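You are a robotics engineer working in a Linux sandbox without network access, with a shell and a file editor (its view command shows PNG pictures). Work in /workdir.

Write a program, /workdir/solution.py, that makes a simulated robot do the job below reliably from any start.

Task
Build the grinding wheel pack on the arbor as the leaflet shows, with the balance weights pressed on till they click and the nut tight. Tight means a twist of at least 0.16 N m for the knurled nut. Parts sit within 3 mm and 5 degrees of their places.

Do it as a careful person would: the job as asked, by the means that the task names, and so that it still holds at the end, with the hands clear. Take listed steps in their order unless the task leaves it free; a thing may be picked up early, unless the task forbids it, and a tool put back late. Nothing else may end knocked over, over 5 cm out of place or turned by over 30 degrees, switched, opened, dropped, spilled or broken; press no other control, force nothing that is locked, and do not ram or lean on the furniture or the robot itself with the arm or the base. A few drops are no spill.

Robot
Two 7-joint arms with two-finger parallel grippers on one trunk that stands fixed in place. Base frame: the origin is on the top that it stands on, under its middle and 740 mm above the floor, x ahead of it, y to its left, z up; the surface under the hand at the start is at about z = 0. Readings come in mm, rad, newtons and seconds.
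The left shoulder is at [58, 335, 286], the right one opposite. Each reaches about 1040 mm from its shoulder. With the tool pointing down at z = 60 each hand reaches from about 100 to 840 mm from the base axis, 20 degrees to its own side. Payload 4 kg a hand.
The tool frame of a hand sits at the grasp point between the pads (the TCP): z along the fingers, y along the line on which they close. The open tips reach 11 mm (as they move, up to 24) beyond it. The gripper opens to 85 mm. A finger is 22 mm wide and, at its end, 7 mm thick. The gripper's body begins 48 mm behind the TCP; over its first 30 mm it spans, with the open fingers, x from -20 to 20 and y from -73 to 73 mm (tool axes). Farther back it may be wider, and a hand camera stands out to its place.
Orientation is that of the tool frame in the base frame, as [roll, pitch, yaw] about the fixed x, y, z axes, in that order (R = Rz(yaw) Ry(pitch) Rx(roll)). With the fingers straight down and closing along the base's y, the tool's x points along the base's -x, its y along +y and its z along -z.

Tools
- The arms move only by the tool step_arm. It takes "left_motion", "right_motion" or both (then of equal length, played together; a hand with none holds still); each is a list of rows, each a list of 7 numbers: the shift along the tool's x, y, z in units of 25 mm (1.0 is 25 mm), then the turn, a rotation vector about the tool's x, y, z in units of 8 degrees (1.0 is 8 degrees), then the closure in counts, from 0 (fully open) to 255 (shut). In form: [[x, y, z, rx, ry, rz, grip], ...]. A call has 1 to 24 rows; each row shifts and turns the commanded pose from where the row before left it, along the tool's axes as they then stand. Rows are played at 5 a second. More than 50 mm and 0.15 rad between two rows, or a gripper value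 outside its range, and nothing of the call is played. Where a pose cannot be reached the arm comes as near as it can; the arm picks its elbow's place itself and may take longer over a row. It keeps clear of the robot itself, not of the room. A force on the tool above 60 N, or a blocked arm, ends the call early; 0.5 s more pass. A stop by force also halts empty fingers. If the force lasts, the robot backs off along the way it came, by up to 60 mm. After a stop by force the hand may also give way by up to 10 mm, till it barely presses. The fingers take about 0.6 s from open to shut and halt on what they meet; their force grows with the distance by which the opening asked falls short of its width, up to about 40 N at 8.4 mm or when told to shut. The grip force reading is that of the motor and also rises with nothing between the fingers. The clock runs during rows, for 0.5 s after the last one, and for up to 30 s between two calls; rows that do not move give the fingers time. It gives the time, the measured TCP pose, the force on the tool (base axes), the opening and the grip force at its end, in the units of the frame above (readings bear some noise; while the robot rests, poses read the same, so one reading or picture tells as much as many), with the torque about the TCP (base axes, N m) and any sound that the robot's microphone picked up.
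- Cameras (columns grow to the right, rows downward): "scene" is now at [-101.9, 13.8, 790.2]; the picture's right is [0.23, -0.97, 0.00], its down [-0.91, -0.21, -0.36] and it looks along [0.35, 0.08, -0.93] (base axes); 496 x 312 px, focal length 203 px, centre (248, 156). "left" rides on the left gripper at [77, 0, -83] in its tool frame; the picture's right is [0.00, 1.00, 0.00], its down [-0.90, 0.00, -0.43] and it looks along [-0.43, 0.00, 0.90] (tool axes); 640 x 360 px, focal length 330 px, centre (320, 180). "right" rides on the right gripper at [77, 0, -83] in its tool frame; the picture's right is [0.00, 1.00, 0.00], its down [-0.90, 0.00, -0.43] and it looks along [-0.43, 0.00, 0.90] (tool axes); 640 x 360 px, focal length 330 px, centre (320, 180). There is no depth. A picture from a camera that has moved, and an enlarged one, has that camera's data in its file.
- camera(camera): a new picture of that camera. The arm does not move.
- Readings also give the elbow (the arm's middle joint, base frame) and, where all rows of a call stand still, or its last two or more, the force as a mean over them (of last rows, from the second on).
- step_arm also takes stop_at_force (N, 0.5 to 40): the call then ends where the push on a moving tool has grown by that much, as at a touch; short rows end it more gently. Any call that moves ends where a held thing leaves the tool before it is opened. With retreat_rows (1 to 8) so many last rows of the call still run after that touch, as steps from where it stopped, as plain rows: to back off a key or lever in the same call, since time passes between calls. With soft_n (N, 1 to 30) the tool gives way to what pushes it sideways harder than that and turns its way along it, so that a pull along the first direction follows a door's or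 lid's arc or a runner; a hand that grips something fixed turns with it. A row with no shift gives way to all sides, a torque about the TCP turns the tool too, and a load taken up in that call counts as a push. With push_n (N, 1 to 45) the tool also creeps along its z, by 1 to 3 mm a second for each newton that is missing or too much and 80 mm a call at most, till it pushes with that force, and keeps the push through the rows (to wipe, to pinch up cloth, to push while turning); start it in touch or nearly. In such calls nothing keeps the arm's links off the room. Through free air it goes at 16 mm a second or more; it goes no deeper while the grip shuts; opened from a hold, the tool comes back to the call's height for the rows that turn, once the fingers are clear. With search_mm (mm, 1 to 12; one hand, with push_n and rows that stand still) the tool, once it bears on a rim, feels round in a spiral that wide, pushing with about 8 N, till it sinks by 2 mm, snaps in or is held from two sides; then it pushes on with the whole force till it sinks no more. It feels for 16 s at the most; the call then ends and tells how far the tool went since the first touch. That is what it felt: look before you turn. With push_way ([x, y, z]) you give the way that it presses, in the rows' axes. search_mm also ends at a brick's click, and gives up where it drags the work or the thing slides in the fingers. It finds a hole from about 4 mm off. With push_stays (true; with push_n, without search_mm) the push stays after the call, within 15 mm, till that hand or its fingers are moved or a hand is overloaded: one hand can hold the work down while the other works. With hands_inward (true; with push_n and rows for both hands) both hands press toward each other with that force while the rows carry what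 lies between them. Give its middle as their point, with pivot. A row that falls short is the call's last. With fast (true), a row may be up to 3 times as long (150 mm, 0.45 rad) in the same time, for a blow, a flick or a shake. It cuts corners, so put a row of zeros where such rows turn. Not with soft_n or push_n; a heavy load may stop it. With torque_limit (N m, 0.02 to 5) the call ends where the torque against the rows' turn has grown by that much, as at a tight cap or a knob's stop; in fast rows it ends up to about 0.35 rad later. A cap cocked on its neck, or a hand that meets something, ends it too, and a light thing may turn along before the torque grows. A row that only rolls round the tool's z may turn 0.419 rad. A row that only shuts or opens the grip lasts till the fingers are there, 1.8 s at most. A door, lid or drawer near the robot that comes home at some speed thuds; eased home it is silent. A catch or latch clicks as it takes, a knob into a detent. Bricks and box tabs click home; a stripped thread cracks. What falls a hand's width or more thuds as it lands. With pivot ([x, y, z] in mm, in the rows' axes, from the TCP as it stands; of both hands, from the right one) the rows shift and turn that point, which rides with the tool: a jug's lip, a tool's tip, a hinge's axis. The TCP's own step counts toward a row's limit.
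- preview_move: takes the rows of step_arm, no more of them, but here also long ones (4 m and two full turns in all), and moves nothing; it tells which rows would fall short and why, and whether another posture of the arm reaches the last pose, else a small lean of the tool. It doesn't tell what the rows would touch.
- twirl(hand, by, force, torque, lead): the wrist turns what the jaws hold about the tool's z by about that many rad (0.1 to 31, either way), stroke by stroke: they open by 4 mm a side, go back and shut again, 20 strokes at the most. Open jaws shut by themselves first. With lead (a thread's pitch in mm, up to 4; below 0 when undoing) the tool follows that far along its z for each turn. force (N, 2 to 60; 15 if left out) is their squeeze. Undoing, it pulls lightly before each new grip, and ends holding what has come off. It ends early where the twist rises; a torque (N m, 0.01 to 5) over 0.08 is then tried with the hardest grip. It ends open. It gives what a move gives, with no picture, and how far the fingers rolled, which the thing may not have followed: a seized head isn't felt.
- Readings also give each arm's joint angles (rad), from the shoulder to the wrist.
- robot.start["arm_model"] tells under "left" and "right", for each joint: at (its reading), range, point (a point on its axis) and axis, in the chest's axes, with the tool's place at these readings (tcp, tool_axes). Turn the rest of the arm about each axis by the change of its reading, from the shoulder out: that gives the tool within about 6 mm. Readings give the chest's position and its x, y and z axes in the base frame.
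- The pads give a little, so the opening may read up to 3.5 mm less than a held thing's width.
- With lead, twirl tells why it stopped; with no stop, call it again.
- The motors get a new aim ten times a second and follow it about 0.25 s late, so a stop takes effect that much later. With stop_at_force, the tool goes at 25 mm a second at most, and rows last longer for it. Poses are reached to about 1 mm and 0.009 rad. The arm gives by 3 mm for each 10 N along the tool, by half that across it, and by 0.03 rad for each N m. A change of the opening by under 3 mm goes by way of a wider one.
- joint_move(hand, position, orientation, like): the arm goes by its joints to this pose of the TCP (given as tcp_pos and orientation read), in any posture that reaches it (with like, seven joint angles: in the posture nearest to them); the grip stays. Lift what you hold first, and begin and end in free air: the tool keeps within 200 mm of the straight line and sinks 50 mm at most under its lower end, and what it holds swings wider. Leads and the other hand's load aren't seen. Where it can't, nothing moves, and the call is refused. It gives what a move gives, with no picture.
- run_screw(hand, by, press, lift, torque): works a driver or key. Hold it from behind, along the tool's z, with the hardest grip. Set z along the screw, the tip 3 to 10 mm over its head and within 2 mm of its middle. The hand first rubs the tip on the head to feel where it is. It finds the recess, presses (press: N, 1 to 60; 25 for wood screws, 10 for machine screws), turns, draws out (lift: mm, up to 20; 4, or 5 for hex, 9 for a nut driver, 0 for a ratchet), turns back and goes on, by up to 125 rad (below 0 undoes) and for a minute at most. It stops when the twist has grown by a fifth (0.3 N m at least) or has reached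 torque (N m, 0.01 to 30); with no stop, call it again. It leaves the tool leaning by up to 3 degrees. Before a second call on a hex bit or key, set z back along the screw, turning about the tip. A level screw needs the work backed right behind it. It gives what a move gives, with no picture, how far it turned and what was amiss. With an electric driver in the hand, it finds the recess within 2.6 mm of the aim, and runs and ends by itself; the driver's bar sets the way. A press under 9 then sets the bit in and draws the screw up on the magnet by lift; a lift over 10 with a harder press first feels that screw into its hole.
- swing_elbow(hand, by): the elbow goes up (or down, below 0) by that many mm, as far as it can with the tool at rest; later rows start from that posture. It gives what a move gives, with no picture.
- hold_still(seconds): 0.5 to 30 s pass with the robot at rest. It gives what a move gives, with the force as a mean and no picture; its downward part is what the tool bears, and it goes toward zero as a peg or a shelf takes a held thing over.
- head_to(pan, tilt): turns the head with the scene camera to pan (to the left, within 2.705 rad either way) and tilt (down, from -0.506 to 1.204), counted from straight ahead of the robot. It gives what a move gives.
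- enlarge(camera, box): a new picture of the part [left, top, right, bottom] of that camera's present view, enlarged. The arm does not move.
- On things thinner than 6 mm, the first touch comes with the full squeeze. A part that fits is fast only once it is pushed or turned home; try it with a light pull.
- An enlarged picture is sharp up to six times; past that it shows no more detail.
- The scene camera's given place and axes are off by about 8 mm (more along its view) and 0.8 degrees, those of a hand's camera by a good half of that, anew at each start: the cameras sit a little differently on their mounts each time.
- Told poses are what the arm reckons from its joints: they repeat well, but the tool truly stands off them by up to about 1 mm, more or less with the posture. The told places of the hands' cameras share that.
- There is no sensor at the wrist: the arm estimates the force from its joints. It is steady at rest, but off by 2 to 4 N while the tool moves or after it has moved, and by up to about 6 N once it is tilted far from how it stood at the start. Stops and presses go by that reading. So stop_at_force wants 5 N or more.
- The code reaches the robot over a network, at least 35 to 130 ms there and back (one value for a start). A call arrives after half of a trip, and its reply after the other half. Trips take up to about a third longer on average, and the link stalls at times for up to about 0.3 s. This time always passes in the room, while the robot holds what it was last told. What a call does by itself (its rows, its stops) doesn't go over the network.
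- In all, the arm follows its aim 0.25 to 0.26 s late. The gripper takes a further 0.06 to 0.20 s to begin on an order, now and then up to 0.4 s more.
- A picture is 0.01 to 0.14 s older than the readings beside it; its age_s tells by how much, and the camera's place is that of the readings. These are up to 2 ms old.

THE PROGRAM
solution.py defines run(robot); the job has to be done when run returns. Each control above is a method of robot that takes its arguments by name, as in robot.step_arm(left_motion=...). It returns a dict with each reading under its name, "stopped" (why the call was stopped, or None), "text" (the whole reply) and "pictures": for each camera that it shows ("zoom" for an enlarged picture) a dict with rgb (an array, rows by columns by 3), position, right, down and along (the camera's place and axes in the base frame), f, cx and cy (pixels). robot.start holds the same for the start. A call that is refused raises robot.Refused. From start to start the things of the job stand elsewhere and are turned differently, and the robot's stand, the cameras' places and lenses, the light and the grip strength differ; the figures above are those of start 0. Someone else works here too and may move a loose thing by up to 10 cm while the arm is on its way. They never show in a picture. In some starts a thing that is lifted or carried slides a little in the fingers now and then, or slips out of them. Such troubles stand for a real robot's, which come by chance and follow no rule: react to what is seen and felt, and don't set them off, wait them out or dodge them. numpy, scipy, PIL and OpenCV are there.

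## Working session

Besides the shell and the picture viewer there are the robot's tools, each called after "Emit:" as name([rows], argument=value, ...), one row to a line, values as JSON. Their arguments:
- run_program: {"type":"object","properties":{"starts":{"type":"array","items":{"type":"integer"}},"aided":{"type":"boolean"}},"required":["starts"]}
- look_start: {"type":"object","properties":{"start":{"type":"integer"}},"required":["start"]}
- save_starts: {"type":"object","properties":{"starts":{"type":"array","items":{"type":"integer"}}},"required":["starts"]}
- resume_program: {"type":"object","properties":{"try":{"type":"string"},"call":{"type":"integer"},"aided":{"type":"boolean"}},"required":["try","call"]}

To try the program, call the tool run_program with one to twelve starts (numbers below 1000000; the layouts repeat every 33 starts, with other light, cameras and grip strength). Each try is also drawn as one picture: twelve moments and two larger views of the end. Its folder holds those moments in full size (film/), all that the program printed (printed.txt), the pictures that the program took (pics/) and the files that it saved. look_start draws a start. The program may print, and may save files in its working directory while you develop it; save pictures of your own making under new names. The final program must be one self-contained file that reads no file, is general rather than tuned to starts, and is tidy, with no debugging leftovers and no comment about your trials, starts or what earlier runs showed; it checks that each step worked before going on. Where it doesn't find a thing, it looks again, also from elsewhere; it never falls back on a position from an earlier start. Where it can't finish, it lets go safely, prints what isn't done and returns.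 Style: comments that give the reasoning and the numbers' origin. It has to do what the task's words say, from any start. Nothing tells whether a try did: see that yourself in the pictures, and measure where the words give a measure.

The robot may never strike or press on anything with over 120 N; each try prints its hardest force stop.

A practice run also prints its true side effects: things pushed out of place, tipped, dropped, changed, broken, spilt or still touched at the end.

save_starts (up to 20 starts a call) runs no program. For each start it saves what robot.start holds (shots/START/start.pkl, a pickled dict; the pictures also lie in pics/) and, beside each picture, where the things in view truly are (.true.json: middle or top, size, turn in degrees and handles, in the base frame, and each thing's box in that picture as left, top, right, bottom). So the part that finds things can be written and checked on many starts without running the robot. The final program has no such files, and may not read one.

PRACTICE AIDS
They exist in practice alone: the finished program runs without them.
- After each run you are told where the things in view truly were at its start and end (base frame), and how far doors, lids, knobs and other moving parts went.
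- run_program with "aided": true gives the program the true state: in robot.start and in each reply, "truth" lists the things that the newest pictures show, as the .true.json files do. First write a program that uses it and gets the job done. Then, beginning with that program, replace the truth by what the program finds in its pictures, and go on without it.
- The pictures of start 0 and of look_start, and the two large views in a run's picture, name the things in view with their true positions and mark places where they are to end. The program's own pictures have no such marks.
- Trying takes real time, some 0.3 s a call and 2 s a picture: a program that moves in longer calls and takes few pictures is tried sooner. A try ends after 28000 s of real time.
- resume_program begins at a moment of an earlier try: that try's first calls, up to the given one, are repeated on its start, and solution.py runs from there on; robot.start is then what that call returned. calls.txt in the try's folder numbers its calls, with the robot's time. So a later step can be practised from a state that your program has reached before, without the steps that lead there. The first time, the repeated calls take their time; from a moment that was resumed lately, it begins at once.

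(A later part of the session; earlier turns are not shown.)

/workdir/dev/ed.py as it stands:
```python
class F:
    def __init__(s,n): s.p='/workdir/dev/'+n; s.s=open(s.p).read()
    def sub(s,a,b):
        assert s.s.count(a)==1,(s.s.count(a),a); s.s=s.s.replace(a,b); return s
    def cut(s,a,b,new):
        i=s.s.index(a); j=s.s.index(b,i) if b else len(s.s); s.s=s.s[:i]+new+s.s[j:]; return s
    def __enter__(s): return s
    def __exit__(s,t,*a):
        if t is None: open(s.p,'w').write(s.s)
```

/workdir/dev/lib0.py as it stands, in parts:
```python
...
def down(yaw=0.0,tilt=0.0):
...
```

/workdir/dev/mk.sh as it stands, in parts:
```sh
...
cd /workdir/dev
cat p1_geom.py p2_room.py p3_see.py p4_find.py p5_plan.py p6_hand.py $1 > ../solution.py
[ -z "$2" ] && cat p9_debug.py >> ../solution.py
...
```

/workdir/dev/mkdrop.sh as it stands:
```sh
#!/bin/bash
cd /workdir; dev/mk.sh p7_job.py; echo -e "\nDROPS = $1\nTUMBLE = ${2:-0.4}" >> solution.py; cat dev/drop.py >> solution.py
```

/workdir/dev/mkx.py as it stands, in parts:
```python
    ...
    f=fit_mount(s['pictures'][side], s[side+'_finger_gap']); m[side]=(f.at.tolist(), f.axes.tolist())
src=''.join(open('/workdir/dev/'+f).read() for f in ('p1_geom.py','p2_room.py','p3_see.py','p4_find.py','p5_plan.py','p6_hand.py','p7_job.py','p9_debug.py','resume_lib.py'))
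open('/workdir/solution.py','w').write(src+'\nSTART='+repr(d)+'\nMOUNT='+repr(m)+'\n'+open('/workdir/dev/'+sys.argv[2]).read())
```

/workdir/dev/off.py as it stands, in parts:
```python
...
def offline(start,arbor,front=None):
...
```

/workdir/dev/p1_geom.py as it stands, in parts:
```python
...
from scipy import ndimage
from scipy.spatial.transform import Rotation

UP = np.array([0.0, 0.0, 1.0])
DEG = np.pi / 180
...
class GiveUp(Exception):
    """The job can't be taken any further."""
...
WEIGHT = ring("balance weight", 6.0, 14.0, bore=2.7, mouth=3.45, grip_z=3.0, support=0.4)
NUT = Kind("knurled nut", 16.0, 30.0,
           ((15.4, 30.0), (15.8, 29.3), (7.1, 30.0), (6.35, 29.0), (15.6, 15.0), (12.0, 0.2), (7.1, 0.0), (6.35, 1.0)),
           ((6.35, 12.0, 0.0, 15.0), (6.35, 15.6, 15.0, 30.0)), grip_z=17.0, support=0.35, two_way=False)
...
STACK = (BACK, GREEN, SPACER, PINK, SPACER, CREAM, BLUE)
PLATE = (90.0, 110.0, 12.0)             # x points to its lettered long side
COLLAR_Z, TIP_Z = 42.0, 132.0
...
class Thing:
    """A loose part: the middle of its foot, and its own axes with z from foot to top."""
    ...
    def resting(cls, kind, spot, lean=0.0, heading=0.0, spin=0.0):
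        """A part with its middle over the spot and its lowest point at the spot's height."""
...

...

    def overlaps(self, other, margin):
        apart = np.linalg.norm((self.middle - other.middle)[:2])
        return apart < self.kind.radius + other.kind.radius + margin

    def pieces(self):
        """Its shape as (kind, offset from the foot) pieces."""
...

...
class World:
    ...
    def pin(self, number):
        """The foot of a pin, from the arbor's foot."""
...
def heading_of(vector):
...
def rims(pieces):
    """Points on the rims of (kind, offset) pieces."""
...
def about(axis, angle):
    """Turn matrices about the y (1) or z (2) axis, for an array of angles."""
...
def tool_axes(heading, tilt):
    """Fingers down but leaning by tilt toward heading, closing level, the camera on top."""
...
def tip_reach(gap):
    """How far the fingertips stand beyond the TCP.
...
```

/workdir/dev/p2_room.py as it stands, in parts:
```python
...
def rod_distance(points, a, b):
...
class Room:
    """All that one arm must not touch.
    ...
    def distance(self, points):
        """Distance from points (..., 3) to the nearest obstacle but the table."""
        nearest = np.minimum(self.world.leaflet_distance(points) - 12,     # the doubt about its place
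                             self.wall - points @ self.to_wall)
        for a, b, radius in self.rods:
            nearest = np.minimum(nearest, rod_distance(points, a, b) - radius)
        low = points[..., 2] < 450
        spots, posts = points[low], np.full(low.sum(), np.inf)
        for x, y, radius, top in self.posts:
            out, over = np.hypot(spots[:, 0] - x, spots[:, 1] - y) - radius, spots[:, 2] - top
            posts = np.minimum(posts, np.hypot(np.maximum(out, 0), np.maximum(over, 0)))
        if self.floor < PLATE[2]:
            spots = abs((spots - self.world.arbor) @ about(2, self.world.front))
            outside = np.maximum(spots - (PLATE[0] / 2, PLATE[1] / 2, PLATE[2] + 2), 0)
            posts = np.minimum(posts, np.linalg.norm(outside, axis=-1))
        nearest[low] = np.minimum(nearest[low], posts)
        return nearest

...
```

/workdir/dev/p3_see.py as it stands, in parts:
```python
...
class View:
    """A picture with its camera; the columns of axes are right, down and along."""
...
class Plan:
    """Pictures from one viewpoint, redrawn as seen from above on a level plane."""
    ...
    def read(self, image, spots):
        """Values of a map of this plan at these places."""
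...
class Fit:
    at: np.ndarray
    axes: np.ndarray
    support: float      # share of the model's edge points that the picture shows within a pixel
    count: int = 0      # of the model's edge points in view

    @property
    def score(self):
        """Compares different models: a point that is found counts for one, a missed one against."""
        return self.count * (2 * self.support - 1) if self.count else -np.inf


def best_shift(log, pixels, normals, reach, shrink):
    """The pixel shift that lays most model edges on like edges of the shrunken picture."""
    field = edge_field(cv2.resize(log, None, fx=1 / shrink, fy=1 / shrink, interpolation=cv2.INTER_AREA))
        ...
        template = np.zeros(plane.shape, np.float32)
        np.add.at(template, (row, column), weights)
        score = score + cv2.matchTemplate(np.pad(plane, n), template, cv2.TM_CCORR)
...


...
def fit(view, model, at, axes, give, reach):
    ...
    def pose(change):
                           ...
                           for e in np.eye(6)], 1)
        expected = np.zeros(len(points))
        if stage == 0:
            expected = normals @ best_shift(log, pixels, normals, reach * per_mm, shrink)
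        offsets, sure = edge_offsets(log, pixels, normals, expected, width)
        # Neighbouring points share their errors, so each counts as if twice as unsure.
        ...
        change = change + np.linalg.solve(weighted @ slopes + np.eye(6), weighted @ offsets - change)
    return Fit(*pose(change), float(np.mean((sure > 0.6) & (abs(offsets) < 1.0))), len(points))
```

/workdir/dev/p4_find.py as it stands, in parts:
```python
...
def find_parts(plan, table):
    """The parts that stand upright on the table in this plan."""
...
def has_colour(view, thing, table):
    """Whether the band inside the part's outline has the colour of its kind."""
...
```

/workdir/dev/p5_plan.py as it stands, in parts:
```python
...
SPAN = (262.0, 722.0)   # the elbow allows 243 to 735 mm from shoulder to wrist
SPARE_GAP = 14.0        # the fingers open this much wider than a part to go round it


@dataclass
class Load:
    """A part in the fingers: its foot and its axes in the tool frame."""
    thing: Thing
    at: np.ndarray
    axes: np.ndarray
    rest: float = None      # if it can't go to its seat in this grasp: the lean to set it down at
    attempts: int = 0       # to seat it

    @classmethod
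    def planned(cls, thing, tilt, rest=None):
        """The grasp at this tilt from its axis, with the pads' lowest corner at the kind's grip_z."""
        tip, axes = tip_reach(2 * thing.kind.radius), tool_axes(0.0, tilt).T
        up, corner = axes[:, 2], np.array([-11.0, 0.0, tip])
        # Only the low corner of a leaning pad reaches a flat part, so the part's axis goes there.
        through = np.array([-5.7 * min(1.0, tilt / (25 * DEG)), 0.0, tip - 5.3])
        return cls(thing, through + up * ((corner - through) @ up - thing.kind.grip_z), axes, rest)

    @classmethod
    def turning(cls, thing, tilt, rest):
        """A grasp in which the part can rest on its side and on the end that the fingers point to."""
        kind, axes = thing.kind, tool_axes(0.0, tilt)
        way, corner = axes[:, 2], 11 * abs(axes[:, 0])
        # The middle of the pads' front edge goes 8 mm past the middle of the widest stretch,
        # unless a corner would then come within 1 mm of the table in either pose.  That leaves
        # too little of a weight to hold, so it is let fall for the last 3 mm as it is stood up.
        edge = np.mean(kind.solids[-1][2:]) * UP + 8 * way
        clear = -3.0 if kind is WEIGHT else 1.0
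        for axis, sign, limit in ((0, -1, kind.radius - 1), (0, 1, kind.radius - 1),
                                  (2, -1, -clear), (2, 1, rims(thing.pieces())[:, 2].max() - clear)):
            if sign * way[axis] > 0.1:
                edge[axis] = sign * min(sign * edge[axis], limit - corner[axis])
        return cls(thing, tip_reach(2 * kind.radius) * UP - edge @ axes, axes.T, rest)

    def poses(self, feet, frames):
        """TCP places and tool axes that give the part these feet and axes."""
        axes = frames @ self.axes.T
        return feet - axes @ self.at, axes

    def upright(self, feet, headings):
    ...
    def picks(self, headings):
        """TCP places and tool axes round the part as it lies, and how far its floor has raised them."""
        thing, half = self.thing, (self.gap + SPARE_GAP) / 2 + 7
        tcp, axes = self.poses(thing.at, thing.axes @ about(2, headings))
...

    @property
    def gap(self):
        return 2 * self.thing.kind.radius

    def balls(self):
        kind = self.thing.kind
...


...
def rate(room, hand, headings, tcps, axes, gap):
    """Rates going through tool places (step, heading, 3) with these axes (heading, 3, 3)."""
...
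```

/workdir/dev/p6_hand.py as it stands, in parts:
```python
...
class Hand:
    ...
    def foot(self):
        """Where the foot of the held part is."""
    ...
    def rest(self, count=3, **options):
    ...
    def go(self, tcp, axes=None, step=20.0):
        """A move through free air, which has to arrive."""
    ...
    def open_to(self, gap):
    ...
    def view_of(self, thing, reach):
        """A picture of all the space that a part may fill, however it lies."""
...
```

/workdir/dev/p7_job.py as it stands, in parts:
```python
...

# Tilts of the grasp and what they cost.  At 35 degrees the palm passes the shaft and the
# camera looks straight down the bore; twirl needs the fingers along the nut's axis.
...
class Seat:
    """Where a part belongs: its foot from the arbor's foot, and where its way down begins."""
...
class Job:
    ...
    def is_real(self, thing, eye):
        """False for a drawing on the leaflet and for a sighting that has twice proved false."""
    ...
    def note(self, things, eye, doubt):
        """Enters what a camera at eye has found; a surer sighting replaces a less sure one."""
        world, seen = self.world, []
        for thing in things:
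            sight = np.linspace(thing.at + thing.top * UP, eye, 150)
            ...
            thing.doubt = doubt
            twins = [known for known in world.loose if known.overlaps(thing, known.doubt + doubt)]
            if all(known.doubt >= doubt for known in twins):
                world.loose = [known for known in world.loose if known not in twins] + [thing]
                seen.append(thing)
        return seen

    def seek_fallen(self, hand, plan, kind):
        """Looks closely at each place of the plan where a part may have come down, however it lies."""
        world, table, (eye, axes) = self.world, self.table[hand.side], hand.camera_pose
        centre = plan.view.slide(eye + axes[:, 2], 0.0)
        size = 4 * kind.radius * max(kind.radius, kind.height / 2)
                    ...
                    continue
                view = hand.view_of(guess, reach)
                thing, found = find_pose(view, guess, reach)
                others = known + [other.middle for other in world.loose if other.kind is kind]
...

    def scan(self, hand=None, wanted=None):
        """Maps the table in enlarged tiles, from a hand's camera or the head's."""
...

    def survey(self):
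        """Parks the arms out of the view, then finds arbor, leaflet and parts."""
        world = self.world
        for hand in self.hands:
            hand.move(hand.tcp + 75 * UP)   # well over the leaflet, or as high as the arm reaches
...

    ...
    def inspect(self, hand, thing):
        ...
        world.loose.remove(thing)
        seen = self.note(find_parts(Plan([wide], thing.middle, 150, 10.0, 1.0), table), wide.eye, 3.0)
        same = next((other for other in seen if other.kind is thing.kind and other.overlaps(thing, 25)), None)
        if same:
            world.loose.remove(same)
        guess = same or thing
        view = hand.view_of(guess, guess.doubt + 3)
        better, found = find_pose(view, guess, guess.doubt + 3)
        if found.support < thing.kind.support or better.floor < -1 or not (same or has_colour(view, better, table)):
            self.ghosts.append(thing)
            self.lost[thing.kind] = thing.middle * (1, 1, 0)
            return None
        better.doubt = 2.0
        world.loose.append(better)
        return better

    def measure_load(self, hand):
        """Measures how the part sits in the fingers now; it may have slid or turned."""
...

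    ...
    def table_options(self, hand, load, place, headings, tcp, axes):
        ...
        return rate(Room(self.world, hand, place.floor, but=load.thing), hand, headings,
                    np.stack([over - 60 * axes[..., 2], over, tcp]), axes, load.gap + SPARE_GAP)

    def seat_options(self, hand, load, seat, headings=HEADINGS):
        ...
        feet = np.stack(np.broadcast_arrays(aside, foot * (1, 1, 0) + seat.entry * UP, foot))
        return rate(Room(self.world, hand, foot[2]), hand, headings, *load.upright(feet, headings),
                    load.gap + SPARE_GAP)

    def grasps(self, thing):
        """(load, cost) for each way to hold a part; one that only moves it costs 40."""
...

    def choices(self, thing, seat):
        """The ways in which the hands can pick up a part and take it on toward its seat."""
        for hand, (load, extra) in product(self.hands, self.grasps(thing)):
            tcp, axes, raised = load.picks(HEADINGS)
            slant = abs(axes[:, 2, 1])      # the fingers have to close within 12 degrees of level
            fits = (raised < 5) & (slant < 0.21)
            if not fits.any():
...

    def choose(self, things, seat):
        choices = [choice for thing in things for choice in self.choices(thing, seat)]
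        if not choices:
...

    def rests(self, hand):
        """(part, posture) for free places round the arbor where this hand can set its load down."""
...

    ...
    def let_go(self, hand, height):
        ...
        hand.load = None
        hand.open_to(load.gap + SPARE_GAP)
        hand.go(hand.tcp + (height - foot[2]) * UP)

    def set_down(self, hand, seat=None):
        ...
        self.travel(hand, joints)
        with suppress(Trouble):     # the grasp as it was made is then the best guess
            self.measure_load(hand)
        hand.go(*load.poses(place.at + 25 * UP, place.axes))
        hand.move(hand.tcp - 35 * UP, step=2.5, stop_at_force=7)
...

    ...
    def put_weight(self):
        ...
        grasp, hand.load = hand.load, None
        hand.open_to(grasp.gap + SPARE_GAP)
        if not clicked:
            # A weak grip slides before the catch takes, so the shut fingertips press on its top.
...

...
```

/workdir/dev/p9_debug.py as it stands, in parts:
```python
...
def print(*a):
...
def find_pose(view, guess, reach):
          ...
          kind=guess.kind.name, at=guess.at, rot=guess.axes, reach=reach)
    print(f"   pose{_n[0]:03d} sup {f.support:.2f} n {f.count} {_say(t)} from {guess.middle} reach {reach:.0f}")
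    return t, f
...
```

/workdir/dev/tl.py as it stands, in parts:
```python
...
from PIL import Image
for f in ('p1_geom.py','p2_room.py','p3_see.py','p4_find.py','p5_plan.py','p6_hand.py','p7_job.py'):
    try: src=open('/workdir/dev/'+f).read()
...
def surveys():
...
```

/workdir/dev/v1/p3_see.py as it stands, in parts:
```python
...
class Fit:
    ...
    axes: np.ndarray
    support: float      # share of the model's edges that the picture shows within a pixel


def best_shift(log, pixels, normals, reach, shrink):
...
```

```bash
cd /workdir && cp -r dev/v1 dev/v1_keep 2>/dev/null; mkdir -p dev/v2 && cp dev/p*.py dev/v2/ && cat > /tmp/e.py <<'E'
exec(open('/workdir/dev/ed.py').read())
with F('p1_geom.py') as f:
    f.sub('''from scipy.spatial.transform import Rotation''','''from scipy.spatial import cKDTree
from scipy.spatial.transform import Rotation''')
    f.sub('''    def overlaps(self, other, margin):
        apart = np.linalg.norm((self.middle - other.middle)[:2])
        return apart < self.kind.radius + other.kind.radius + margin
''','''    def apart(self, other):
        return np.linalg.norm((self.middle - other.middle)[:2])

    def overlaps(self, other, margin):
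        return self.apart(other) < self.kind.radius + other.kind.radius + margin
''')
with F('p3_see.py') as f:
    f.sub('''    support: float      # share of the model's edge points that the picture shows within a pixel
    count: int = 0      # of the model's edge points in view
''','''    support: float      # share of the model's edges that the picture shows within a pixel
    length: float = 0.0     # of the model's edges in view, in no set unit
''')
    f.sub('''        """Compares different models: a point that is found counts for one, a missed one against."""
        return self.count * (2 * self.support - 1) if self.count else -np.inf''','''        """Compares different models: an edge that is found counts for one, a missed one against."""
        return self.length * (2 * self.support - 1) if self.length else -np.inf''')
    f.sub('''def best_shift(log, pixels, normals, reach, shrink):''','''def best_shift(log, pixels, normals, shares, reach, shrink):''')
    f.sub('''np.add.at(template, (row, column), weights)''','''np.add.at(template, (row, column), weights * shares)''')
    f.sub('''        expected = np.zeros(len(points))
        if stage == 0:
            expected = normals @ best_shift(log, pixels, normals, reach * per_mm, shrink)
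''','''        # Circles seen edge-on crowd into a line; points within 1.2 mm of each other share one vote.
        shares = 1 / cKDTree(pixels).query_ball_point(pixels, 1.2 * per_mm, return_length=True)
        expected = np.zeros(len(points))
        if stage == 0:
            expected = normals @ best_shift(log, pixels, normals, shares, reach * per_mm, shrink)
''')
    f.sub('''    return Fit(*pose(change), float(np.mean((sure > 0.6) & (abs(offsets) < 1.0))), len(points))''',
          '''    return Fit(*pose(change), np.average((sure > 0.6) & (abs(offsets) < 1.0), weights=shares), shares.sum())''')
with F('p9_debug.py') as f:
    f.sub('n {f.count}','n {f.length:.0f}')
E
python3 /tmp/e.py; cat > dev/t26.py <<'E'
import pickle,time,re
exec(open('/workdir/dev/tl.py').read())
KINDS={k.name:k for k in (*STACK,WEIGHT,NUT)}
from multiprocessing import Pool
rows=[]
for lg in sorted(glob.glob(sys.argv[1]+'/log.txt')):
    for l in open(lg):
        m=re.match(r'\s+pose(\d+) sup ([\d.]+) n (\d+) (.*?) mid',l)
        if m and (len(sys.argv)<3 or sys.argv[2] in m[4]): rows.append((lg[:-7]+f'fit{m[1]}.pkl',float(m[2]),l.strip()[:120]))
def one(r):
    d=pickle.load(open(r[0],'rb')); v=View(d['rgb'].astype(np.float32),d['eye'],d['axes'],d['f'],d['centre'])
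    t0=time.process_time(); t,f=find_pose(v,Thing(KINDS[d['kind']],d['at'],axes=d['rot']),d['reach'])
    return f"{r[0][5:-4]} {d['kind'][-6:]} old {r[1]:.2f} new {f.support:.2f} len {f.length:.0f} mid {t.middle} floor {t.floor:.1f} lean {t.lean/DEG:.0f} reach {d['reach']:.0f} {time.process_time()-t0:.1f}s"
cv2.setNumThreads(1)
for x in Pool(2).map(one,rows): print(x)
E
python3 dev/t26.py 'runs/026*' weight; python3 dev/t22.py
```

```text
026_start14/fit060 weight old 0.86 new 0.89 len 33 mid [ 256.61 -370.17    7.  ] floor 0.0 lean 0 reach 6 0.1s
026_start14/fit063 weight old 0.86 new 0.86 len 33 mid [ 270.73 -299.6     7.  ] floor 0.0 lean 0 reach 6 0.1s
026_start14/fit066 weight old 0.79 new 0.71 len 26 mid [ 309.59 -213.96    6.44] floor -0.0 lean 86 reach 10 0.7s
026_start14/fit067 weight old 0.89 new 0.91 len 31 mid [ 304.1  -290.68    7.  ] floor 0.0 lean 0 reach 6 0.1s
026_start14/fit073 weight old 0.94 new 0.93 len 45 mid [ 228.41 -277.38    7.  ] floor 0.0 lean 0 reach 6 0.1s
026_start19/fit062 weight old 0.98 new 0.99 len 45 mid [ 406.92 -128.31    7.  ] floor 0.0 lean 0 reach 6 0.1s
026_start19/fit065 weight old 0.85 new 0.87 len 34 mid [360.99  -8.96   6.06] floor 0.0 lean 90 reach 10 0.7s
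026_start19/fit066 weight old 0.56 new 0.55 len 40 mid [364.27  -6.82   6.2 ] floor -0.0 lean 88 reach 6 0.7s
026_start19/fit067 weight old 0.57 new 0.57 len 39 mid [358.97  -5.5    6.22] floor 0.0 lean 88 reach 6 0.6s
026_start19/fit068 weight old 0.64 new 0.60 len 44 mid [362.84  -8.85   7.  ] floor 0.0 lean 0 reach 5 0.7s
026_start19/fit069 weight old 0.73 new 0.61 len 42 mid [363.99  -4.1    6.12] floor 0.0 lean 89 reach 6 0.6s
026_start19/fit070 weight old 0.69 new 0.60 len 38 mid [363.94  -5.81   6.07] floor 0.0 lean 89 reach 6 0.6s
026_start19/fit071 weight old 0.72 new 0.62 len 41 mid [358.16  -5.84   7.  ] floor 0.0 lean 0 reach 6 0.7s
026_start19/fit072 weight old 0.96 new 0.99 len 35 mid [139.8  -39.03   7.  ] floor 0.0 lean 0 reach 6 0.1s
026_start19/fit073 weight old 0.83 new 0.88 len 33 mid [ 201.49 -102.44    7.  ] floor 0.0 lean 0 reach 6 0.1s
026_start19/fit076 weight old 0.93 new 0.98 len 35 mid [139.91 -38.91   7.  ] floor 0.0 lean 0 reach 6 0.1s
026_start19/fit077 weight old 0.92 new 0.92 len 34 mid [360.42  -8.54   6.02] floor -0.0 lean 90 reach 5 0.6s
026_start19/fit078 weight old 0.42 new 0.40 len 38 mid [367.82   5.37   7.  ] floor 0.0 lean 0 reach 6 0.6s
026_start19/fit079 weight old 0.32 new 0.23 len 26 mid [366.05   3.36   6.22] floor -0.0 lean 88 reach 5 0.6s
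026_start9/fit059 weight old 0.90 new 0.84 len 33 mid [ 297.04 -325.52    7.  ] floor 0.0 lean 0 reach 6 0.1s
026_start9/fit062 weight old 0.43 new 0.24 len 30 mid [ 468.07 -222.72    6.59] floor -0.0 lean 85 reach 10 0.7s
026_start9/fit063 weight old 0.51 new 0.32 len 31 mid [ 569.24 -308.36    6.46] floor -0.0 lean 86 reach 10 0.6s
026_start9/fit064 weight old 0.52 new 0.61 len 26 mid [318.48 -82.88  23.16] floor 16.6 lean 85 reach 27 0.8s
026_start9/fit065 weight old 0.53 new 0.61 len 27 mid [247.02 -82.56  22.87] floor 16.2 lean 84 reach 27 0.8s
026_start9/fit066 weight old 0.69 new 0.47 len 27 mid [ 318.26 -175.24   22.18] floor 15.7 lean 86 reach 27 0.8s
026_start9/fit067 weight old 0.52 new 0.31 len 27 mid [ 276.95 -151.66   19.51] floor 13.2 lean 87 reach 27 0.8s
026_start9/fit068 weight old 0.71 new 0.60 len 34 mid [ 281.82 -128.71  122.57] floor 116.0 lean 85 reach 27 0.8s
026_start9/fit069 weight old 0.91 new 0.95 len 41 mid [ 214.98 -430.99    7.  ] floor 0.0 lean 0 reach 6 0.1s
026_start9/fit072 weight old 0.78 new 0.89 len 27 mid [ 318.92 -192.94    6.45] floor -0.0 lean 86 reach 10 0.7s
026_start9/fit073 weight old 0.13 new 0.17 len 40 mid [51.65 -6.86  6.12] floor 0.0 lean 89 reach 10 0.8s
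026_start9/fit074 weight old 0.15 new 0.09 len 35 mid [56.49 13.27  6.22] floor 0.0 lean 88 reach 10 0.7s
026_start9/fit075 weight old 0.05 new 0.16 len 37 mid [ 46.06 -22.61   6.06] floor -0.0 lean 89 reach 10 0.7s
026_start9/fit076 weight old 0.56 new 0.59 len 26 mid [319.6  -83.44  19.44] floor 13.2 lean 88 reach 27 0.8s
026_start9/fit077 weight old 0.60 new 0.62 len 26 mid [ 317.32 -189.63    6.55] floor 0.0 lean 85 reach 27 0.8s
026_start9/fit078 weight old 0.60 new 0.62 len 27 mid [248.18 -83.22  19.44] floor 12.2 lean 79 reach 27 0.8s
026_start9/fit079 weight old 0.61 new 0.56 len 27 mid [ 247.87 -175.98   19.4 ] floor 12.3 lean 80 reach 27 0.7s
026_start9/fit080 weight old 0.57 new 0.58 len 31 mid [ 282.95 -129.66  121.19] floor 115.0 lean 88 reach 27 0.7s
026_start9/fit081 weight old 0.83 new 0.86 len 33 mid [ 213.97 -257.41    7.  ] floor 0.0 lean 0 reach 6 0.1s
back flange 23 sup [0.93 0.95 0.99] off [0.06 0.31] time [0.1  0.12]
green wheel 23 sup [0.94 0.95 0.97] off [0.09 0.46] time [0.11 0.14]
spacer ring 42 sup [0.69 0.83 0.94] off [0.04 0.46] time [0.1 2.7]
pink wheel 22 sup [0.82 0.85 0.91] off [0.06 0.21] time [0.11 0.12]
cream wheel 23 sup [0.46 0.7  0.78] off [0.09 0.33] time [2.95 3.27]
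balance flange 24 sup [0.91 0.93 0.96] off [0.05 0.16] time [0.24 0.26]
balance weight 60 sup [0.75 0.87 0.94] off [0.14 0.78] time [0.07 0.73]
knurled nut 21 sup [0.63 0.68 0.75] off [0.36 0.76] time [1.03 1.17]
```

```bash
cd /workdir && cat dev/mont.py; python3 dev/mont.py m 3 0.6 runs/026_start14/fit066.jpg runs/026_start19/fit065.jpg runs/026_start19/fit069.jpg runs/026_start9/fit064.jpg runs/026_start9/fit072.jpg runs/026_start9/fit068.jpg
```

```text
import sys
from PIL import Image
out,cols,scale=sys.argv[1],int(sys.argv[2]),float(sys.argv[3]); fs=sys.argv[4:]
ims=[Image.open(f).convert('RGB') for f in fs]
w=int(max(i.width for i in ims)*scale); h=int(max(i.height for i in ims)*scale)
im=Image.new('RGB',(w*cols,h*((len(ims)+cols-1)//cols)))
for n,i in enumerate(ims): im.paste(i.resize((int(i.width*scale),int(i.height*scale)),Image.LANCZOS),((n%cols)*w,(n//cols)*h))
im.save('/workdir/pics/'+out+'.png')
```

View /workdir/pics/m.png

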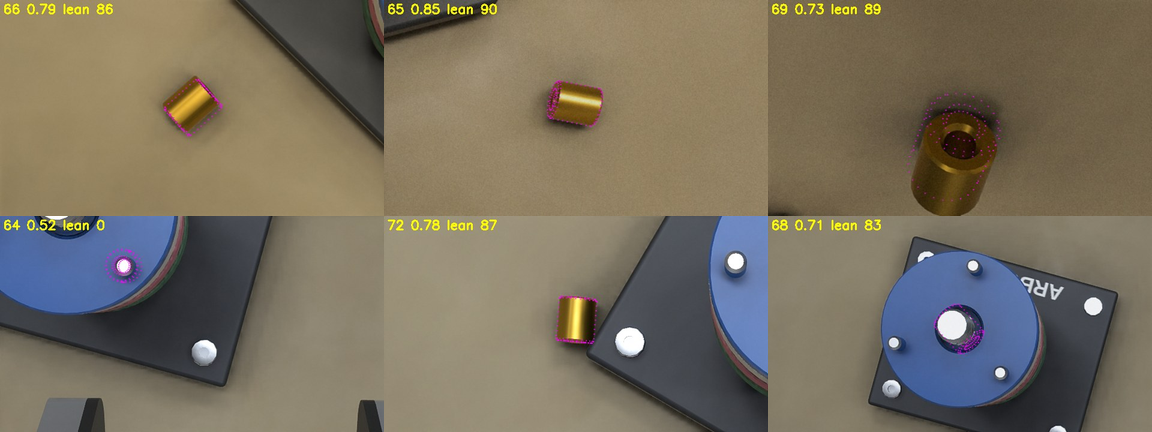

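```bash
cd /workdir && cat > /tmp/e.py <<'E'
exec(open('/workdir/dev/ed.py').read())
with F('p5_plan.py') as f:
    f.cut('SPARE_GAP = 14.0','    def poses(self','''SPARE_GAP = 14.0        # the fingers open this much wider than a part to go round it


@dataclass
class Load:
    """A part in the fingers: its foot and its axes in the tool frame."""
    thing: Thing
    at: np.ndarray
    axes: np.ndarray
    gap: float
    rest: float = None      # if it can't go to its seat in this grasp: the lean to set it down at
    spare: float = SPARE_GAP
    attempts: int = 0       # to seat it

    @classmethod
    def planned(cls, thing, tilt):
        """The grasp at this tilt from its axis, with the pads' lowest corner at the kind's grip_z."""
        gap = 2 * thing.kind.radius
        tip, axes = tip_reach(gap), tool_axes(0.0, tilt).T
        up, corner = axes[:, 2], np.array([-11.0, 0.0, tip])
        # Only the low corner of a leaning pad reaches a flat part, so the part's axis goes there.
        through = np.array([-5.7 * min(1.0, tilt / (25 * DEG)), 0.0, tip - 5.3])
        return cls(thing, through + up * ((corner - through) @ up - thing.kind.grip_z), axes, gap)

    @classmethod
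    def turning(cls, thing, tilt, rest):
        """A grasp in which the part can rest on its side and on the end that the fingers point to."""
        kind, axes = thing.kind, tool_axes(0.0, tilt)
        way, corner = axes[:, 2], 11 * abs(axes[:, 0])
        # The middle of the pads' front edge goes 8 mm past the middle of the widest stretch,
        # unless a corner would then come within 1 mm of the table in either pose.  That leaves
        # too little of a weight to hold, so it is let fall for the last 3 mm as it is stood up.
        edge = np.mean(kind.solids[-1][2:]) * UP + 8 * way
        clear = -3.0 if kind is WEIGHT else 1.0
        for axis, sign, limit in ((0, -1, kind.radius - 1), (0, 1, kind.radius - 1),
                                  (2, -1, -clear), (2, 1, rims(thing.pieces())[:, 2].max() - clear)):
            if sign * way[axis] > 0.1:
                edge[axis] = sign * min(sign * edge[axis], limit - corner[axis])
        return cls(thing, tip_reach(2 * kind.radius) * UP - edge @ axes, axes.T, 2 * kind.radius, rest)

    @classmethod
    def by_ends(cls, thing, side, aside):
        """A lying part between its two ends, its axis that far off the middle of the pads."""
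        height = thing.kind.height
        axes = np.array([[0, side, 0], [0, 0, side], [1, 0, 0]], float)
        return cls(thing, np.array([aside, -side * height / 2, tip_reach(height) - 5]), axes, height, 90 * DEG)

    opening = property(lambda self: self.gap + self.spare)

''')
    f.sub('(self.gap + SPARE_GAP) / 2 + 7','self.opening / 2 + 7')
    f.sub('''    @property
    def gap(self):
        return 2 * self.thing.kind.radius

''','')
    f.sub('''@dataclass
class Options:''','''def onward_grasps(thing):
    """(load, cost) for the grasps that take a part to its seat or turn it toward standing."""
    if thing.lean < 50 * DEG:
        return [(Load.planned(thing, tilt), cost) for tilt, cost in TILTS.get(thing.kind, DISC_TILTS).items()]
    # A part is turned by a quarter at a time, the hand going from 55 degrees on one side of the
    # plumb line to 35 on the other; more would put the camera on the table.
    if thing.lean > 130 * DEG:
        turns = [(145, 90), (-125, -90)]
    else:
        turns = [(55, 0), (-35, 0)] + [(145, 180), (-125, 180)] * thing.kind.two_way
    return [(Load.turning(thing, *np.radians(angles)), 0.0) for angles in turns]


def shifting_grasps(thing):
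    """(load, cost) for the grasps that only take a part out of a tight spot, as it lies."""
    lean = round(thing.lean / (90 * DEG)) * 90
    tilts = [tilt for tilt in range(-180, 180, 15) if abs(abs(tilt) - lean) < 50]
    loads = [Load.turning(thing, tilt * DEG, np.copysign(lean, tilt) * DEG) for tilt in tilts]
    if lean == 90:
        loads += [Load.by_ends(thing, side, aside) for side in (-1, 1) for aside in (-6, 0, 6)]
    return [(replace(load, spare=8.0), 0.0) for load in loads]


@dataclass
class Options:''')
    f.sub('''SPARE_GAP = 14.0        # the fingers open this much wider than a part to go round it
''','''SPARE_GAP = 14.0        # the fingers open this much wider than a part to go round it
# Tilts of the grasp and what they cost.  At 35 degrees the palm passes the shaft and the
# camera looks straight down the bore; twirl needs the fingers along the nut's axis.
DISC_TILTS = {35 * DEG: 0.0, 45 * DEG: 0.8, 25 * DEG: 0.8, 0.0: 1.5, 55 * DEG: 2.5}
TILTS = {WEIGHT: {35 * DEG: 0.0, 25 * DEG: 0.3, 45 * DEG: 1.0, 0.0: 2.0}, NUT: {0.0: 0.0}}
''')
with F('p7_job.py') as f:
    f.cut('# Tilts of the grasp','PITCH = ','')
    f.sub('''            twins = [known for known in world.loose if known.overlaps(thing, known.doubt + doubt)]
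''','''            twins = [known for known in world.loose
                     if known.overlaps(thing, -3) or known.apart(thing) < known.doubt + doubt + 4]
''')
    f.cut('    def seek_fallen(','        centre = plan','''    def close_look(self, hand, guess, reach):
        """The part of the guess's kind that rests within reach of it, however it lies, or None."""
        for reach in (reach, 4.0):
            view = hand.view_of(guess, reach)
            guess, found = find_pose(view, guess, reach)
            if found.support < guess.kind.support - 0.1 or not has_colour(view, guess, self.table[hand.side]):
                return None
        return replace(guess, doubt=2.0) if found.support > guess.kind.support and guess.floor > -1 else None

    def seek_fallen(self, hand, plan, kind):
        """Looks closely at each place of the plan where a part may have come down."""
        world, table, (eye, axes) = self.world, self.table[hand.side], hand.camera_pose
''')
    f.cut('                view = hand.view_of(guess, reach)\n                thing, found','    def scan(','''                thing = self.close_look(hand, guess, reach)
                others = known + [other.middle for other in world.loose if other.kind is kind]
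                if thing and self.is_real(thing, eye) and all(
                        rod_distance(other, eye, 2 * thing.middle - eye) > 9 for other in others):
                    world.loose.append(thing)

''')
    f.cut('        seen = self.note(find_parts(Plan([wide], thing.middle','    def measure_load','''        self.note(find_parts(Plan([wide], thing.middle, 150, 10.0, 1.0), table), wide.eye, 3.0)
        # The end of a lying part passes for the top of one that stands up to its height away.
        reach = max(thing.doubt, thing.kind.height) + 4
        better = self.close_look(hand, thing, reach)
        if better is None:
            self.ghosts.append(thing)
            self.lost[thing.kind] = thing.middle * (1, 1, 0)
            return None
        world.loose = [other for other in world.loose if other.kind is not thing.kind or other.apart(better) > reach]
        world.loose.append(better)
        return better

''')
    f.sub('''        world, seen = self.world, []
        for thing in things:''','''        world = self.world
        for thing in things:''')
    f.sub('''                seen.append(thing)
        return seen
''','')
    f.sub('tcp]), axes, load.gap + SPARE_GAP)','tcp]), axes, load.opening)')
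    f.sub('''        return rate(Room(self.world, hand, foot[2]), hand, headings, *load.upright(feet, headings),
                    load.gap + SPARE_GAP)''','''        return rate(Room(self.world, hand, foot[2]), hand, headings, *load.upright(feet, headings), load.opening)''')
    f.cut('    def grasps(self','    def choices','')
    f.sub('''    def choices(self, thing, seat):
        """The ways in which the hands can pick up a part and take it on toward its seat."""
        for hand, (load, extra) in product(self.hands, self.grasps(thing)):''','''    def choices(self, thing, seat, grasps=onward_grasps):
        """The best way for each hand and grasp to pick up a part and, if it is to, to seat it."""
        for hand, (load, extra) in product(self.hands, grasps(thing)):''')
    f.sub('''(raised < 5) & (slant < 0.21)''','''(raised < 5) & (slant < 0.21) & (axes[:, 2, 2] < -0.45)''')
    f.cut('''        choices = [choice for thing in things''','    def rests','''        for grasps in (onward_grasps, shifting_grasps):
            choices = [choice for thing in things for choice in self.choices(thing, seat, grasps)]
            if choices:
                return min(choices, key=lambda choice: choice.cost)
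        raise GiveUp(f"no hand can get at the {seat.kind.name}")

''')
    f.sub('''        hand.open_to(load.gap + SPARE_GAP)
        hand.go(hand.tcp + (height''','''        hand.open_to(load.opening)
        hand.go(hand.tcp + (height''')
    f.sub('''        with suppress(Trouble):     # the grasp as it was made is then the best guess
            self.measure_load(hand)
''','''        if abs(load.axes[1, 2]) < 0.5:
            with suppress(Trouble):     # the grasp as it was made is then the best guess
                self.measure_load(hand)
''')
    f.sub('''                hand.open_to(load.gap + SPARE_GAP)
                inspected''','''                hand.open_to(load.opening)
                inspected''')
    f.sub('''        hand.open_to(grasp.gap + SPARE_GAP)
        if not clicked''','''        hand.open_to(grasp.opening)
        if not clicked''')
    f.sub('''            hand.open_to(grasp.gap + SPARE_GAP)
            hand.go(hand.tcp + 20''','''            hand.open_to(grasp.opening)
            hand.go(hand.tcp + 20''')
E
python3 /tmp/e.py && dev/mk.sh p7_job.py; cat > dev/t24.py <<'E'
import time
exec(open('/workdir/dev/off.py').read())
rng=np.random.default_rng(1)
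arb=json.load(open('dev/arbors.json'))
print(list(arb.items())[:3] if isinstance(arb,dict) else arb[:3])
E
python3 dev/t24.py; grep -h "scan None" runs/025*/log.txt | cut -c1-330 | head -12
```

```text
[('0', [252.0, -78.0, 90]), ('1', [600.0, 26.0, 0]), ('2', [488.0, -14.0, 0])]
   scan None [567.85 -19.45   0.  ] [('cream whe', 429, -248, 12.0), ('green whe', 724, -183, 12.0), ('pink whee', 543, -201, 12.0), ('balance f', 929, -6, 12.0), ('knurled n', 449, -41, 12.0), ('spacer ri', 204, -28, 12.0), ('spacer ri', 733, 52, 12.0), ('balance w', 467, 30, 12.0), ('balance w', 484, 115, 12.0), ('balance w', 
   scan None [467.1  -28.93   0.  ] [('cream whe', 424, -155, 12.0), ('pink whee', 72, -179, 12.0), ('green whe', 556, -153, 12.0), ('balance f', 759, -145, 12.0), ('knurled n', 346, -34, 12.0), ('spacer ri', 285, -48, 12.0), ('spacer ri', 559, 52, 12.0), ('back flan', 223, -128, 12.0), ('balance w', 493, 69, 12.0), ('balance w'
   scan None [602.76 -27.43   0.  ] [('cream whe', 452, -14, 12.0), ('green whe', 828, 106, 12.0), ('pink whee', 370, -167, 12.0), ('balance f', 718, -246, 12.0), ('knurled n', 609, 88, 12.0), ('spacer ri', 362, 118, 12.0), ('spacer ri', 551, -189, 12.0), ('back flan', 692, -140, 12.0), ('balance w', 500, 115, 12.0), ('balance w
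   scan None [474.08 -44.39   0.  ] [('cream whe', 391, 33, 12.0), ('pink whee', 148, 79, 12.0), ('balance f', 466, -228, 12.0), ('green whe', 582, -36, 12.0), ('knurled n', 302, -51, 12.0), ('spacer ri', 438, -128, 12.0), ('spacer ri', 659, -98, 12.0), ('back flan', 380, -257, 12.0), ('balance w', 496, 41, 12.0), ('balance w', 
   scan None [593.78 -23.44   0.  ] [('cream whe', 579, 94, 12.0), ('green whe', 753, -279, 12.0), ('pink whee', 630, -129, 12.0), ('balance f', 898, -60, 12.0), ('spacer ri', 376, 69, 12.0), ('knurled n', 461, -227, 12.0), ('spacer ri', 743, -5, 12.0), ('back flan', 263, -38, 12.0), ('balance w', 477, -81, 12.0), ('balance w', 
   scan None [518.97  28.93   0.  ] [('cream whe', 697, -72, 12.0), ('balance f', 541, -90, 12.0), ('pink whee', 799, 74, 12.0), ('green whe', 647, 37, 12.0), ('knurled n', 675, 177, 12.0), ('spacer ri', 397, 9, 12.0), ('spacer ri', 579, 152, 12.0), ('balance w', 381, 142, 12.0), ('balance w', 348, 39, 12.0), ('balance w', 462, 
   scan None [473.58 -20.45   0.  ] [('cream whe', 295, 59, 12.0), ('pink whee', 122, -100, 12.0), ('green whe', 821, -73, 12.0), ('balance f', 557, -200, 12.0), ('knurled n', 216, -76, 12.0), ('spacer ri', 385, 47, 12.0), ('spacer ri', 721, 104, 12.0), ('back flan', 348, -134, 12.0), ('balance w', 447, 78, 12.0), ('balance w', 
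   scan None [605.75 -23.44   0.  ] [('cream whe', 759, -48, 12.0), ('green whe', 753, 59, 12.0), ('pink whee', 576, 125, 12.0), ('balance f', 931, -51, 12.0), ('spacer ri', 294, -140, 12.0), ('spacer ri', 680, -213, 12.0), ('knurled n', 397, 109, 12.0), ('back flan', 388, -14, 12.0), ('balance w', 584, -127, 12.0), ('balance w'
   scan None [583.8   -3.49   0.  ] [('cream whe', 437, 122, 12.0), ('pink whee', 245, 165, 12.0), ('green whe', 845, -18, 12.0), ('balance f', 568, 142, 12.0), ('knurled n', 411, -19, 12.0), ('spacer ri', 597, -119, 12.0), ('spacer ri', 769, 140, 12.0), ('back flan', 267, -8, 12.0), ('balance w', 479, -34, 12.0), ('balance w', 
   scan None [471.09 -36.91   0.  ] [('cream whe', 227, -223, 12.0), ('pink whee', 150, 3, 12.0), ('green whe', 427, -131, 12.0), ('balance f', 538, -205, 12.0), ('knurled n', 294, 7, 12.0), ('spacer ri', 261, 75, 12.0), ('spacer ri', 694, -67, 12.0), ('back flan', 278, -79, 12.0), ('balance w', 360, -34, 12.0), ('balance w', 47
```

```bash
cd /workdir && cat > dev/t24.py <<'E'
import time,collections
exec(open('/workdir/dev/off.py').read())
arb=json.load(open('dev/arbors.json'))
from multiprocessing import Pool
mode=sys.argv[1]
def one(a):
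    s,seed=a; rng=np.random.default_rng(seed+100*s)
    job,things=offline(s,arb[str(s)][:2]); w=job.world
    kind=NUT if mode.startswith('nut') else WEIGHT
    src=[t for t in things if t.kind is kind]
    nut=[replace(t,doubt=8.) for t in things if t.kind is NUT and kind is WEIGHT]
    if not src: return 'unseen',s,None,0
    for _ in range(100):
        if mode=='edge':
            ax=rng.integers(2); p=np.zeros(3); p[ax]=rng.choice([-1,1])*(PLATE[ax]/2+6.2); p[1-ax]=rng.uniform(-.5,.5)*PLATE[1-ax]
            t=Thing.resting(kind,w.arbor+about(2,w.front)@p,np.pi/2,w.front+(1-ax)*np.pi/2); break
        if mode=='plate':
            p=np.array([rng.uniform(-40,40),rng.uniform(-50,50),12.])
            if np.hypot(*p[:2])<35: continue
            t=Thing.resting(kind,w.arbor+about(2,w.front)@p,np.pi/2,rng.uniform(0,6.3)); break
        spot=src[rng.integers(len(src))].at+np.append(rng.normal(0,40,2),0)
        t=Thing.resting(kind,spot,np.pi if mode=='nutinv' else np.pi/2,rng.uniform(0,6.3))
        w.loose=nut
        if Room(w,job.hands[0]).distance(t.hull).min()>0.5: break
    t.doubt=2; w.loose=nut+[t]
    seat=Seat(kind,w.pin(2),w.stack_top+13) if kind is WEIGHT else Seat(NUT,w.stack_top*UP,TIP_Z+5)
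    t0=time.process_time(); r='none'
    for g in (onward_grasps,shifting_grasps):
        c=list(job.choices(t,seat,g))
        if c:
            c=min(c,key=lambda c:c.cost); r=g.__name__
            # can it be set down?
            c.hand.load=c.load; w.loose=nut
            good=next((rest for rest in islice(job.rests(c.hand),60) if any(x.cost<25 for x in job.choices(rest[0],seat))),None)
            if good is None: r+=' no good rest' if next(job.rests(c.hand),None) else ' no rest'
            break
    d=(t.middle-w.arbor)@about(2,w.front)
    return r,s,(np.round(d).astype(int).tolist(),round((heading_of(t.axes[:,2])-w.front)/DEG)%180,np.round(t.middle[:2]).tolist()),time.process_time()-t0
cv2.setNumThreads(1)
res=Pool(2).map(one,[(s,k) for s in range(33) for k in range(int(sys.argv[2]))])
print(mode,collections.Counter(r[0] for r in res),'time',np.percentile([r[3] for r in res],[50,100]))
if len(sys.argv)>3:
  for r in res:
    if r[0] not in('onward_grasps','shifting_grasps','unseen'): print(r[:3])
E
export OMP_NUM_THREADS=1 OPENBLAS_NUM_THREADS=1; python3 dev/t24.py weight 4 v; python3 dev/t24.py nut 3 v;  python3 dev/t24.py nutinv 2 v; python3 dev/t24.py edge 2; python3 dev/t24.py plate 2
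```

```text
weight Counter({'onward_grasps': 82, 'shifting_grasps': 28, 'unseen': 12, 'none': 7, 'onward_grasps no good rest': 3}) time [0.06 4.4 ]
('none', 11, ([-59, 16, 6], 154, [476.0, 33.0]))
('none', 19, ([-61, 22, 6], 47, [349.0, -112.0]))
('none', 19, ([-171, 37, 6], 158, [459.0, -127.0]))
('none', 21, ([-55, -4, 6], 139, [528.0, -13.0]))
('none', 21, ([-8, 63, 6], 166, [461.0, 34.0]))
('none', 24, ([-184, 144, 6], 61, [732.0, 174.0]))
('none', 30, ([11, 64, 6], 160, [636.0, -33.0]))
('onward_grasps no good rest', 32, ([198, 225, 6], 72, [334.0, -527.0]))
('onward_grasps no good rest', 32, ([202, 317, 6], 117, [330.0, -619.0]))
('onward_grasps no good rest', 32, ([207, 227, 6], 97, [325.0, -529.0]))
nut Counter({'onward_grasps': 59, 'shifting_grasps': 29, 'onward_grasps no good rest': 10, 'none': 1}) time [0.06 1.34]
('onward_grasps no good rest', 10, ([-88, -330, 16], 80, [446.0, -62.0]))
('onward_grasps no good rest', 10, ([-102, -280, 16], 158, [496.0, -48.0]))
('onward_grasps no good rest', 10, ([-42, -313, 16], 0, [463.0, -108.0]))
('onward_grasps no good rest', 16, ([248, 123, 16], 61, [621.0, 174.0]))
('onward_grasps no good rest', 16, ([153, 117, 16], 0, [627.0, 79.0]))
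('onward_grasps no good rest', 18, ([2, -430, 16], 98, [366.0, 56.0]))
('onward_grasps no good rest', 18, ([-8, -400, 16], 110, [396.0, 66.0]))
('none', 25, ([209, -74, 16], 9, [31.0, -108.0]))
('onward_grasps no good rest', 32, ([172, -476, 16], 72, [360.0, 174.0]))
('onward_grasps no good rest', 32, ([159, -469, 16], 56, [373.0, 167.0]))
('onward_grasps no good rest', 32, ([176, -384, 16], 117, [356.0, 82.0]))
nutinv Counter({'onward_grasps': 66}) time [0.07 0.41]
edge Counter({'none': 60, 'unseen': 6}) time [0.17 0.21]
plate Counter({'none': 37, 'shifting_grasps': 12, 'onward_grasps': 11, 'unseen': 6}) time [0.15 0.72]
```

```bash
cd /workdir && ls -d runs/009* | wc -l; grep -l "surveys()" dev/t*.py; python3 - <<'E'
exec(open('/workdir/dev/tl.py').read())
for s,d,t in surveys():
    print(s,{k:(type(v).__name__, len(v) if hasattr(v,'__len__') else v) for k,v in d.items()}); break
E
sed -n 1,30p dev/t10.py | cut -c1-220
```

```text
10
dev/t13.py
dev/t14.py
dev/t19.py
dev/t20.py
dev/tl.py
1 {'truth': ('list', 11), 'scene': ('dict', 3), 'left': ('dict', 3), 'right': ('dict', 3)}
from t8 import *
par=(10.94,5.32,7.23)
xr=np.array([-1.85,1.6,5.82,*np.radians([-.16,-.05,-.08])])
xl=fit(intool(L('005_start0','c')),85.2,10.25,par=par)[0]; print(xl)
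def P(n,h): return corrected(fromtcp(L('005_start0',n),h),xl if h=='left' else xr)
def scan(p,C,rs,zs):
    im=cv2.GaussianBlur(p['rgb'].astype(np.float32),(0,0),.8); gx=cv2.Sobel(im,-1,1,0)/8; gy=cv2.Sobel(im,-1,0,1)/8
    S=np.zeros((len(zs),len(rs)))
    for i,z in enumerate(zs):
        Q=np.stack([circ([C[0],C[1],z],r) for r in rs]); uv=proj(p,Q); t=np.roll(uv,-1,1)-np.roll(uv,1,1); t/=np.linalg.norm(t,axis=2)[...,None]
        g=np.linalg.norm(sample(gx,uv)*t[...,1:]-sample(gy,uv)*t[...,:1],axis=2); S[i]=(g/(g+3)).mean(1)
    from scipy.ndimage import maximum_filter
    pk=np.argwhere((S==maximum_filter(S,(9,5)))&(S>.2)); pk=sorted(pk,key=lambda k:-S[tuple(k)])[:10]
    print('   ',[(float(round(rs[j],2)),float(round(zs[i],1)),float(round(S[i,j],2))) for i,j in pk])
for n,h,c,z,r0,R in (('a_pink','right',(374,-151),13,20.3,30),('a_cream','right',(252,37),13,20.3,30),('b_blue','right',(126,-67),10,28.5,30),('c_sp','left',(300,132),9,17.5,19),('d_bf','left',(197,364),9,21.5,23),('a_w'
    p=P(n,h); C,s=coarse(p,c,z,[r0],5,res=.15); 
    for w in (4,2):
        e=edges(p,circ(C,r0),w); r=least_squares(lambda x:np.linalg.norm(back(p,e,z)[:,:2]-x[:2],axis=1)-x[2],[C[0],C[1],r0],loss='cauchy',f_scale=.05); C[:2]=r.x[:2]; r0=r.x[2]
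    print(n,C,r0,round(s,2)); scan(p,C,np.arange(2,R,.05),np.arange(-1,z+2,.1))
p=P('a_arb','right'); C,s=coarse(p,(279,-78),132,[4.9],5,res=.15); print(C,s); scan(p,C,np.arange(3,27,.1),np.arange(8,136,.3))
a,e,t=P('a_arb','right'),P('e_arb','left'),P('e_top','left')
def ray(p,uv):
    d=p['along']+((uv[0]-p['cx'])*p['right']+(uv[1]-p['cy'])*p['down'])/p['f']; return d/np.linalg.norm(d)
def onplane(p,uv):
    n=C-p['position']; n[2]=0; n/=np.linalg.norm(n); d=ray(p,uv); return p['position']+d*((C-p['position'])@n/(d@n))
for n,p,u1,u2 in (('shaft top',t,(337,152),(441,152)),('chamf',t,(349,168),(429,168)),('thr',t,(349,252),(429,252)),('tip',t,(355,270),(422,270))):
    A,Bq=onplane(p,u1),onplane(p,u2); print(n,(A+Bq)/2,np.linalg.norm(A-Bq))
Ce,s=coarse(e,C,42,[14],4,res=.2); print(Ce,s); scan(e,[Ce[0],C[1]],np.arange(6,27,.1),np.arange(8,50,.2))
print(back(a,[(143,19),(502,17),(153,296),(472,296)],14.5),back(a,[(118,330),(504,331)],12))
p=P('b_blue','right'); 
```

```bash
cd /workdir && python3 - <<'E'
import glob,re,json
a={}
for f in sorted(glob.glob('runs/*/log.txt')):
    s=int(re.search(r'start(\d+)',f)[1])%33
    for l in open(f):
        m=re.match(r'\s+scan None \[\s*([-\d.]+)\s+([-\d.]+)',l)
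        if m: a[s]=[float(m[1]),float(m[2])]; break
print(sorted(a)); json.dump(a,open('dev/arbors2.json','w'))
E
cat > /tmp/e.py <<'E'
exec(open('/workdir/dev/ed.py').read())
with F('t24.py') as f:
    f.sub("arbors.json","arbors2.json").sub("for s in range(33) for k","for s in map(int,arb) for k")
with F('p2_room.py') as f:
    f.sub("PLATE[2] + 2), 0)","PLATE[2]), 0)")
with F('p5_plan.py') as f:
    f.cut('    def by_ends(','    opening = ','''    def by_ends(cls, thing, side, aside, past):
        """A lying part between its ends; the pads' front edge goes past its axis, aside of their middle."""
        height = thing.kind.height
        axes = np.array([[0, side, 0], [0, 0, side], [1, 0, 0]], float)
        return cls(thing, np.array([aside, -side * height / 2, tip_reach(height) - past]), axes, height, 90 * DEG)

''')
    f.sub('''        loads += [Load.by_ends(thing, side, aside) for side in (-1, 1) for aside in (-6, 0, 6)]
''','''        loads += [Load.by_ends(thing, *how) for how in product((-1, 1), (-7, -2, 6), (4, -2.5))]
''')
E
python3 /tmp/e.py; export OMP_NUM_THREADS=1 OPENBLAS_NUM_THREADS=1; python3 dev/t24.py weight 6 v; python3 dev/t24.py nut 3 v;  python3 dev/t24.py edge 3 v; python3 dev/t24.py plate 2
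```

```text
[1, 2, 3, 4, 5, 6, 7, 8, 9, 10, 11, 12, 13, 14, 15, 16, 17, 18, 19]
weight Counter({'onward_grasps': 74, 'shifting_grasps': 27, 'unseen': 12, 'none': 1}) time [0.06 0.75]
('none', 19, ([-172, 36, 6], 158, [459.0, -127.0]))
nut Counter({'onward_grasps': 44, 'shifting_grasps': 13}) time [0.05 0.39]
edge Counter({'shifting_grasps': 45, 'none': 6, 'unseen': 6}) time [0.31 0.64]
('none', 4, ([51, -13, 6], 90, [226.0, -80.0]))
('none', 10, ([-44, 61, 6], 0, [629.0, 24.0]))
('none', 12, ([-37, 61, 6], 0, [664.0, 9.0]))
('none', 18, ([-1, 61, 6], 0, [667.0, -23.0]))
('none', 18, ([-39, 61, 6], 0, [667.0, 16.0]))
('none', 19, ([51, 0, 6], 90, [235.0, -91.0]))
plate Counter({'shifting_grasps': 16, 'none': 11, 'onward_grasps': 7, 'unseen': 4}) time [0.21 0.57]
```

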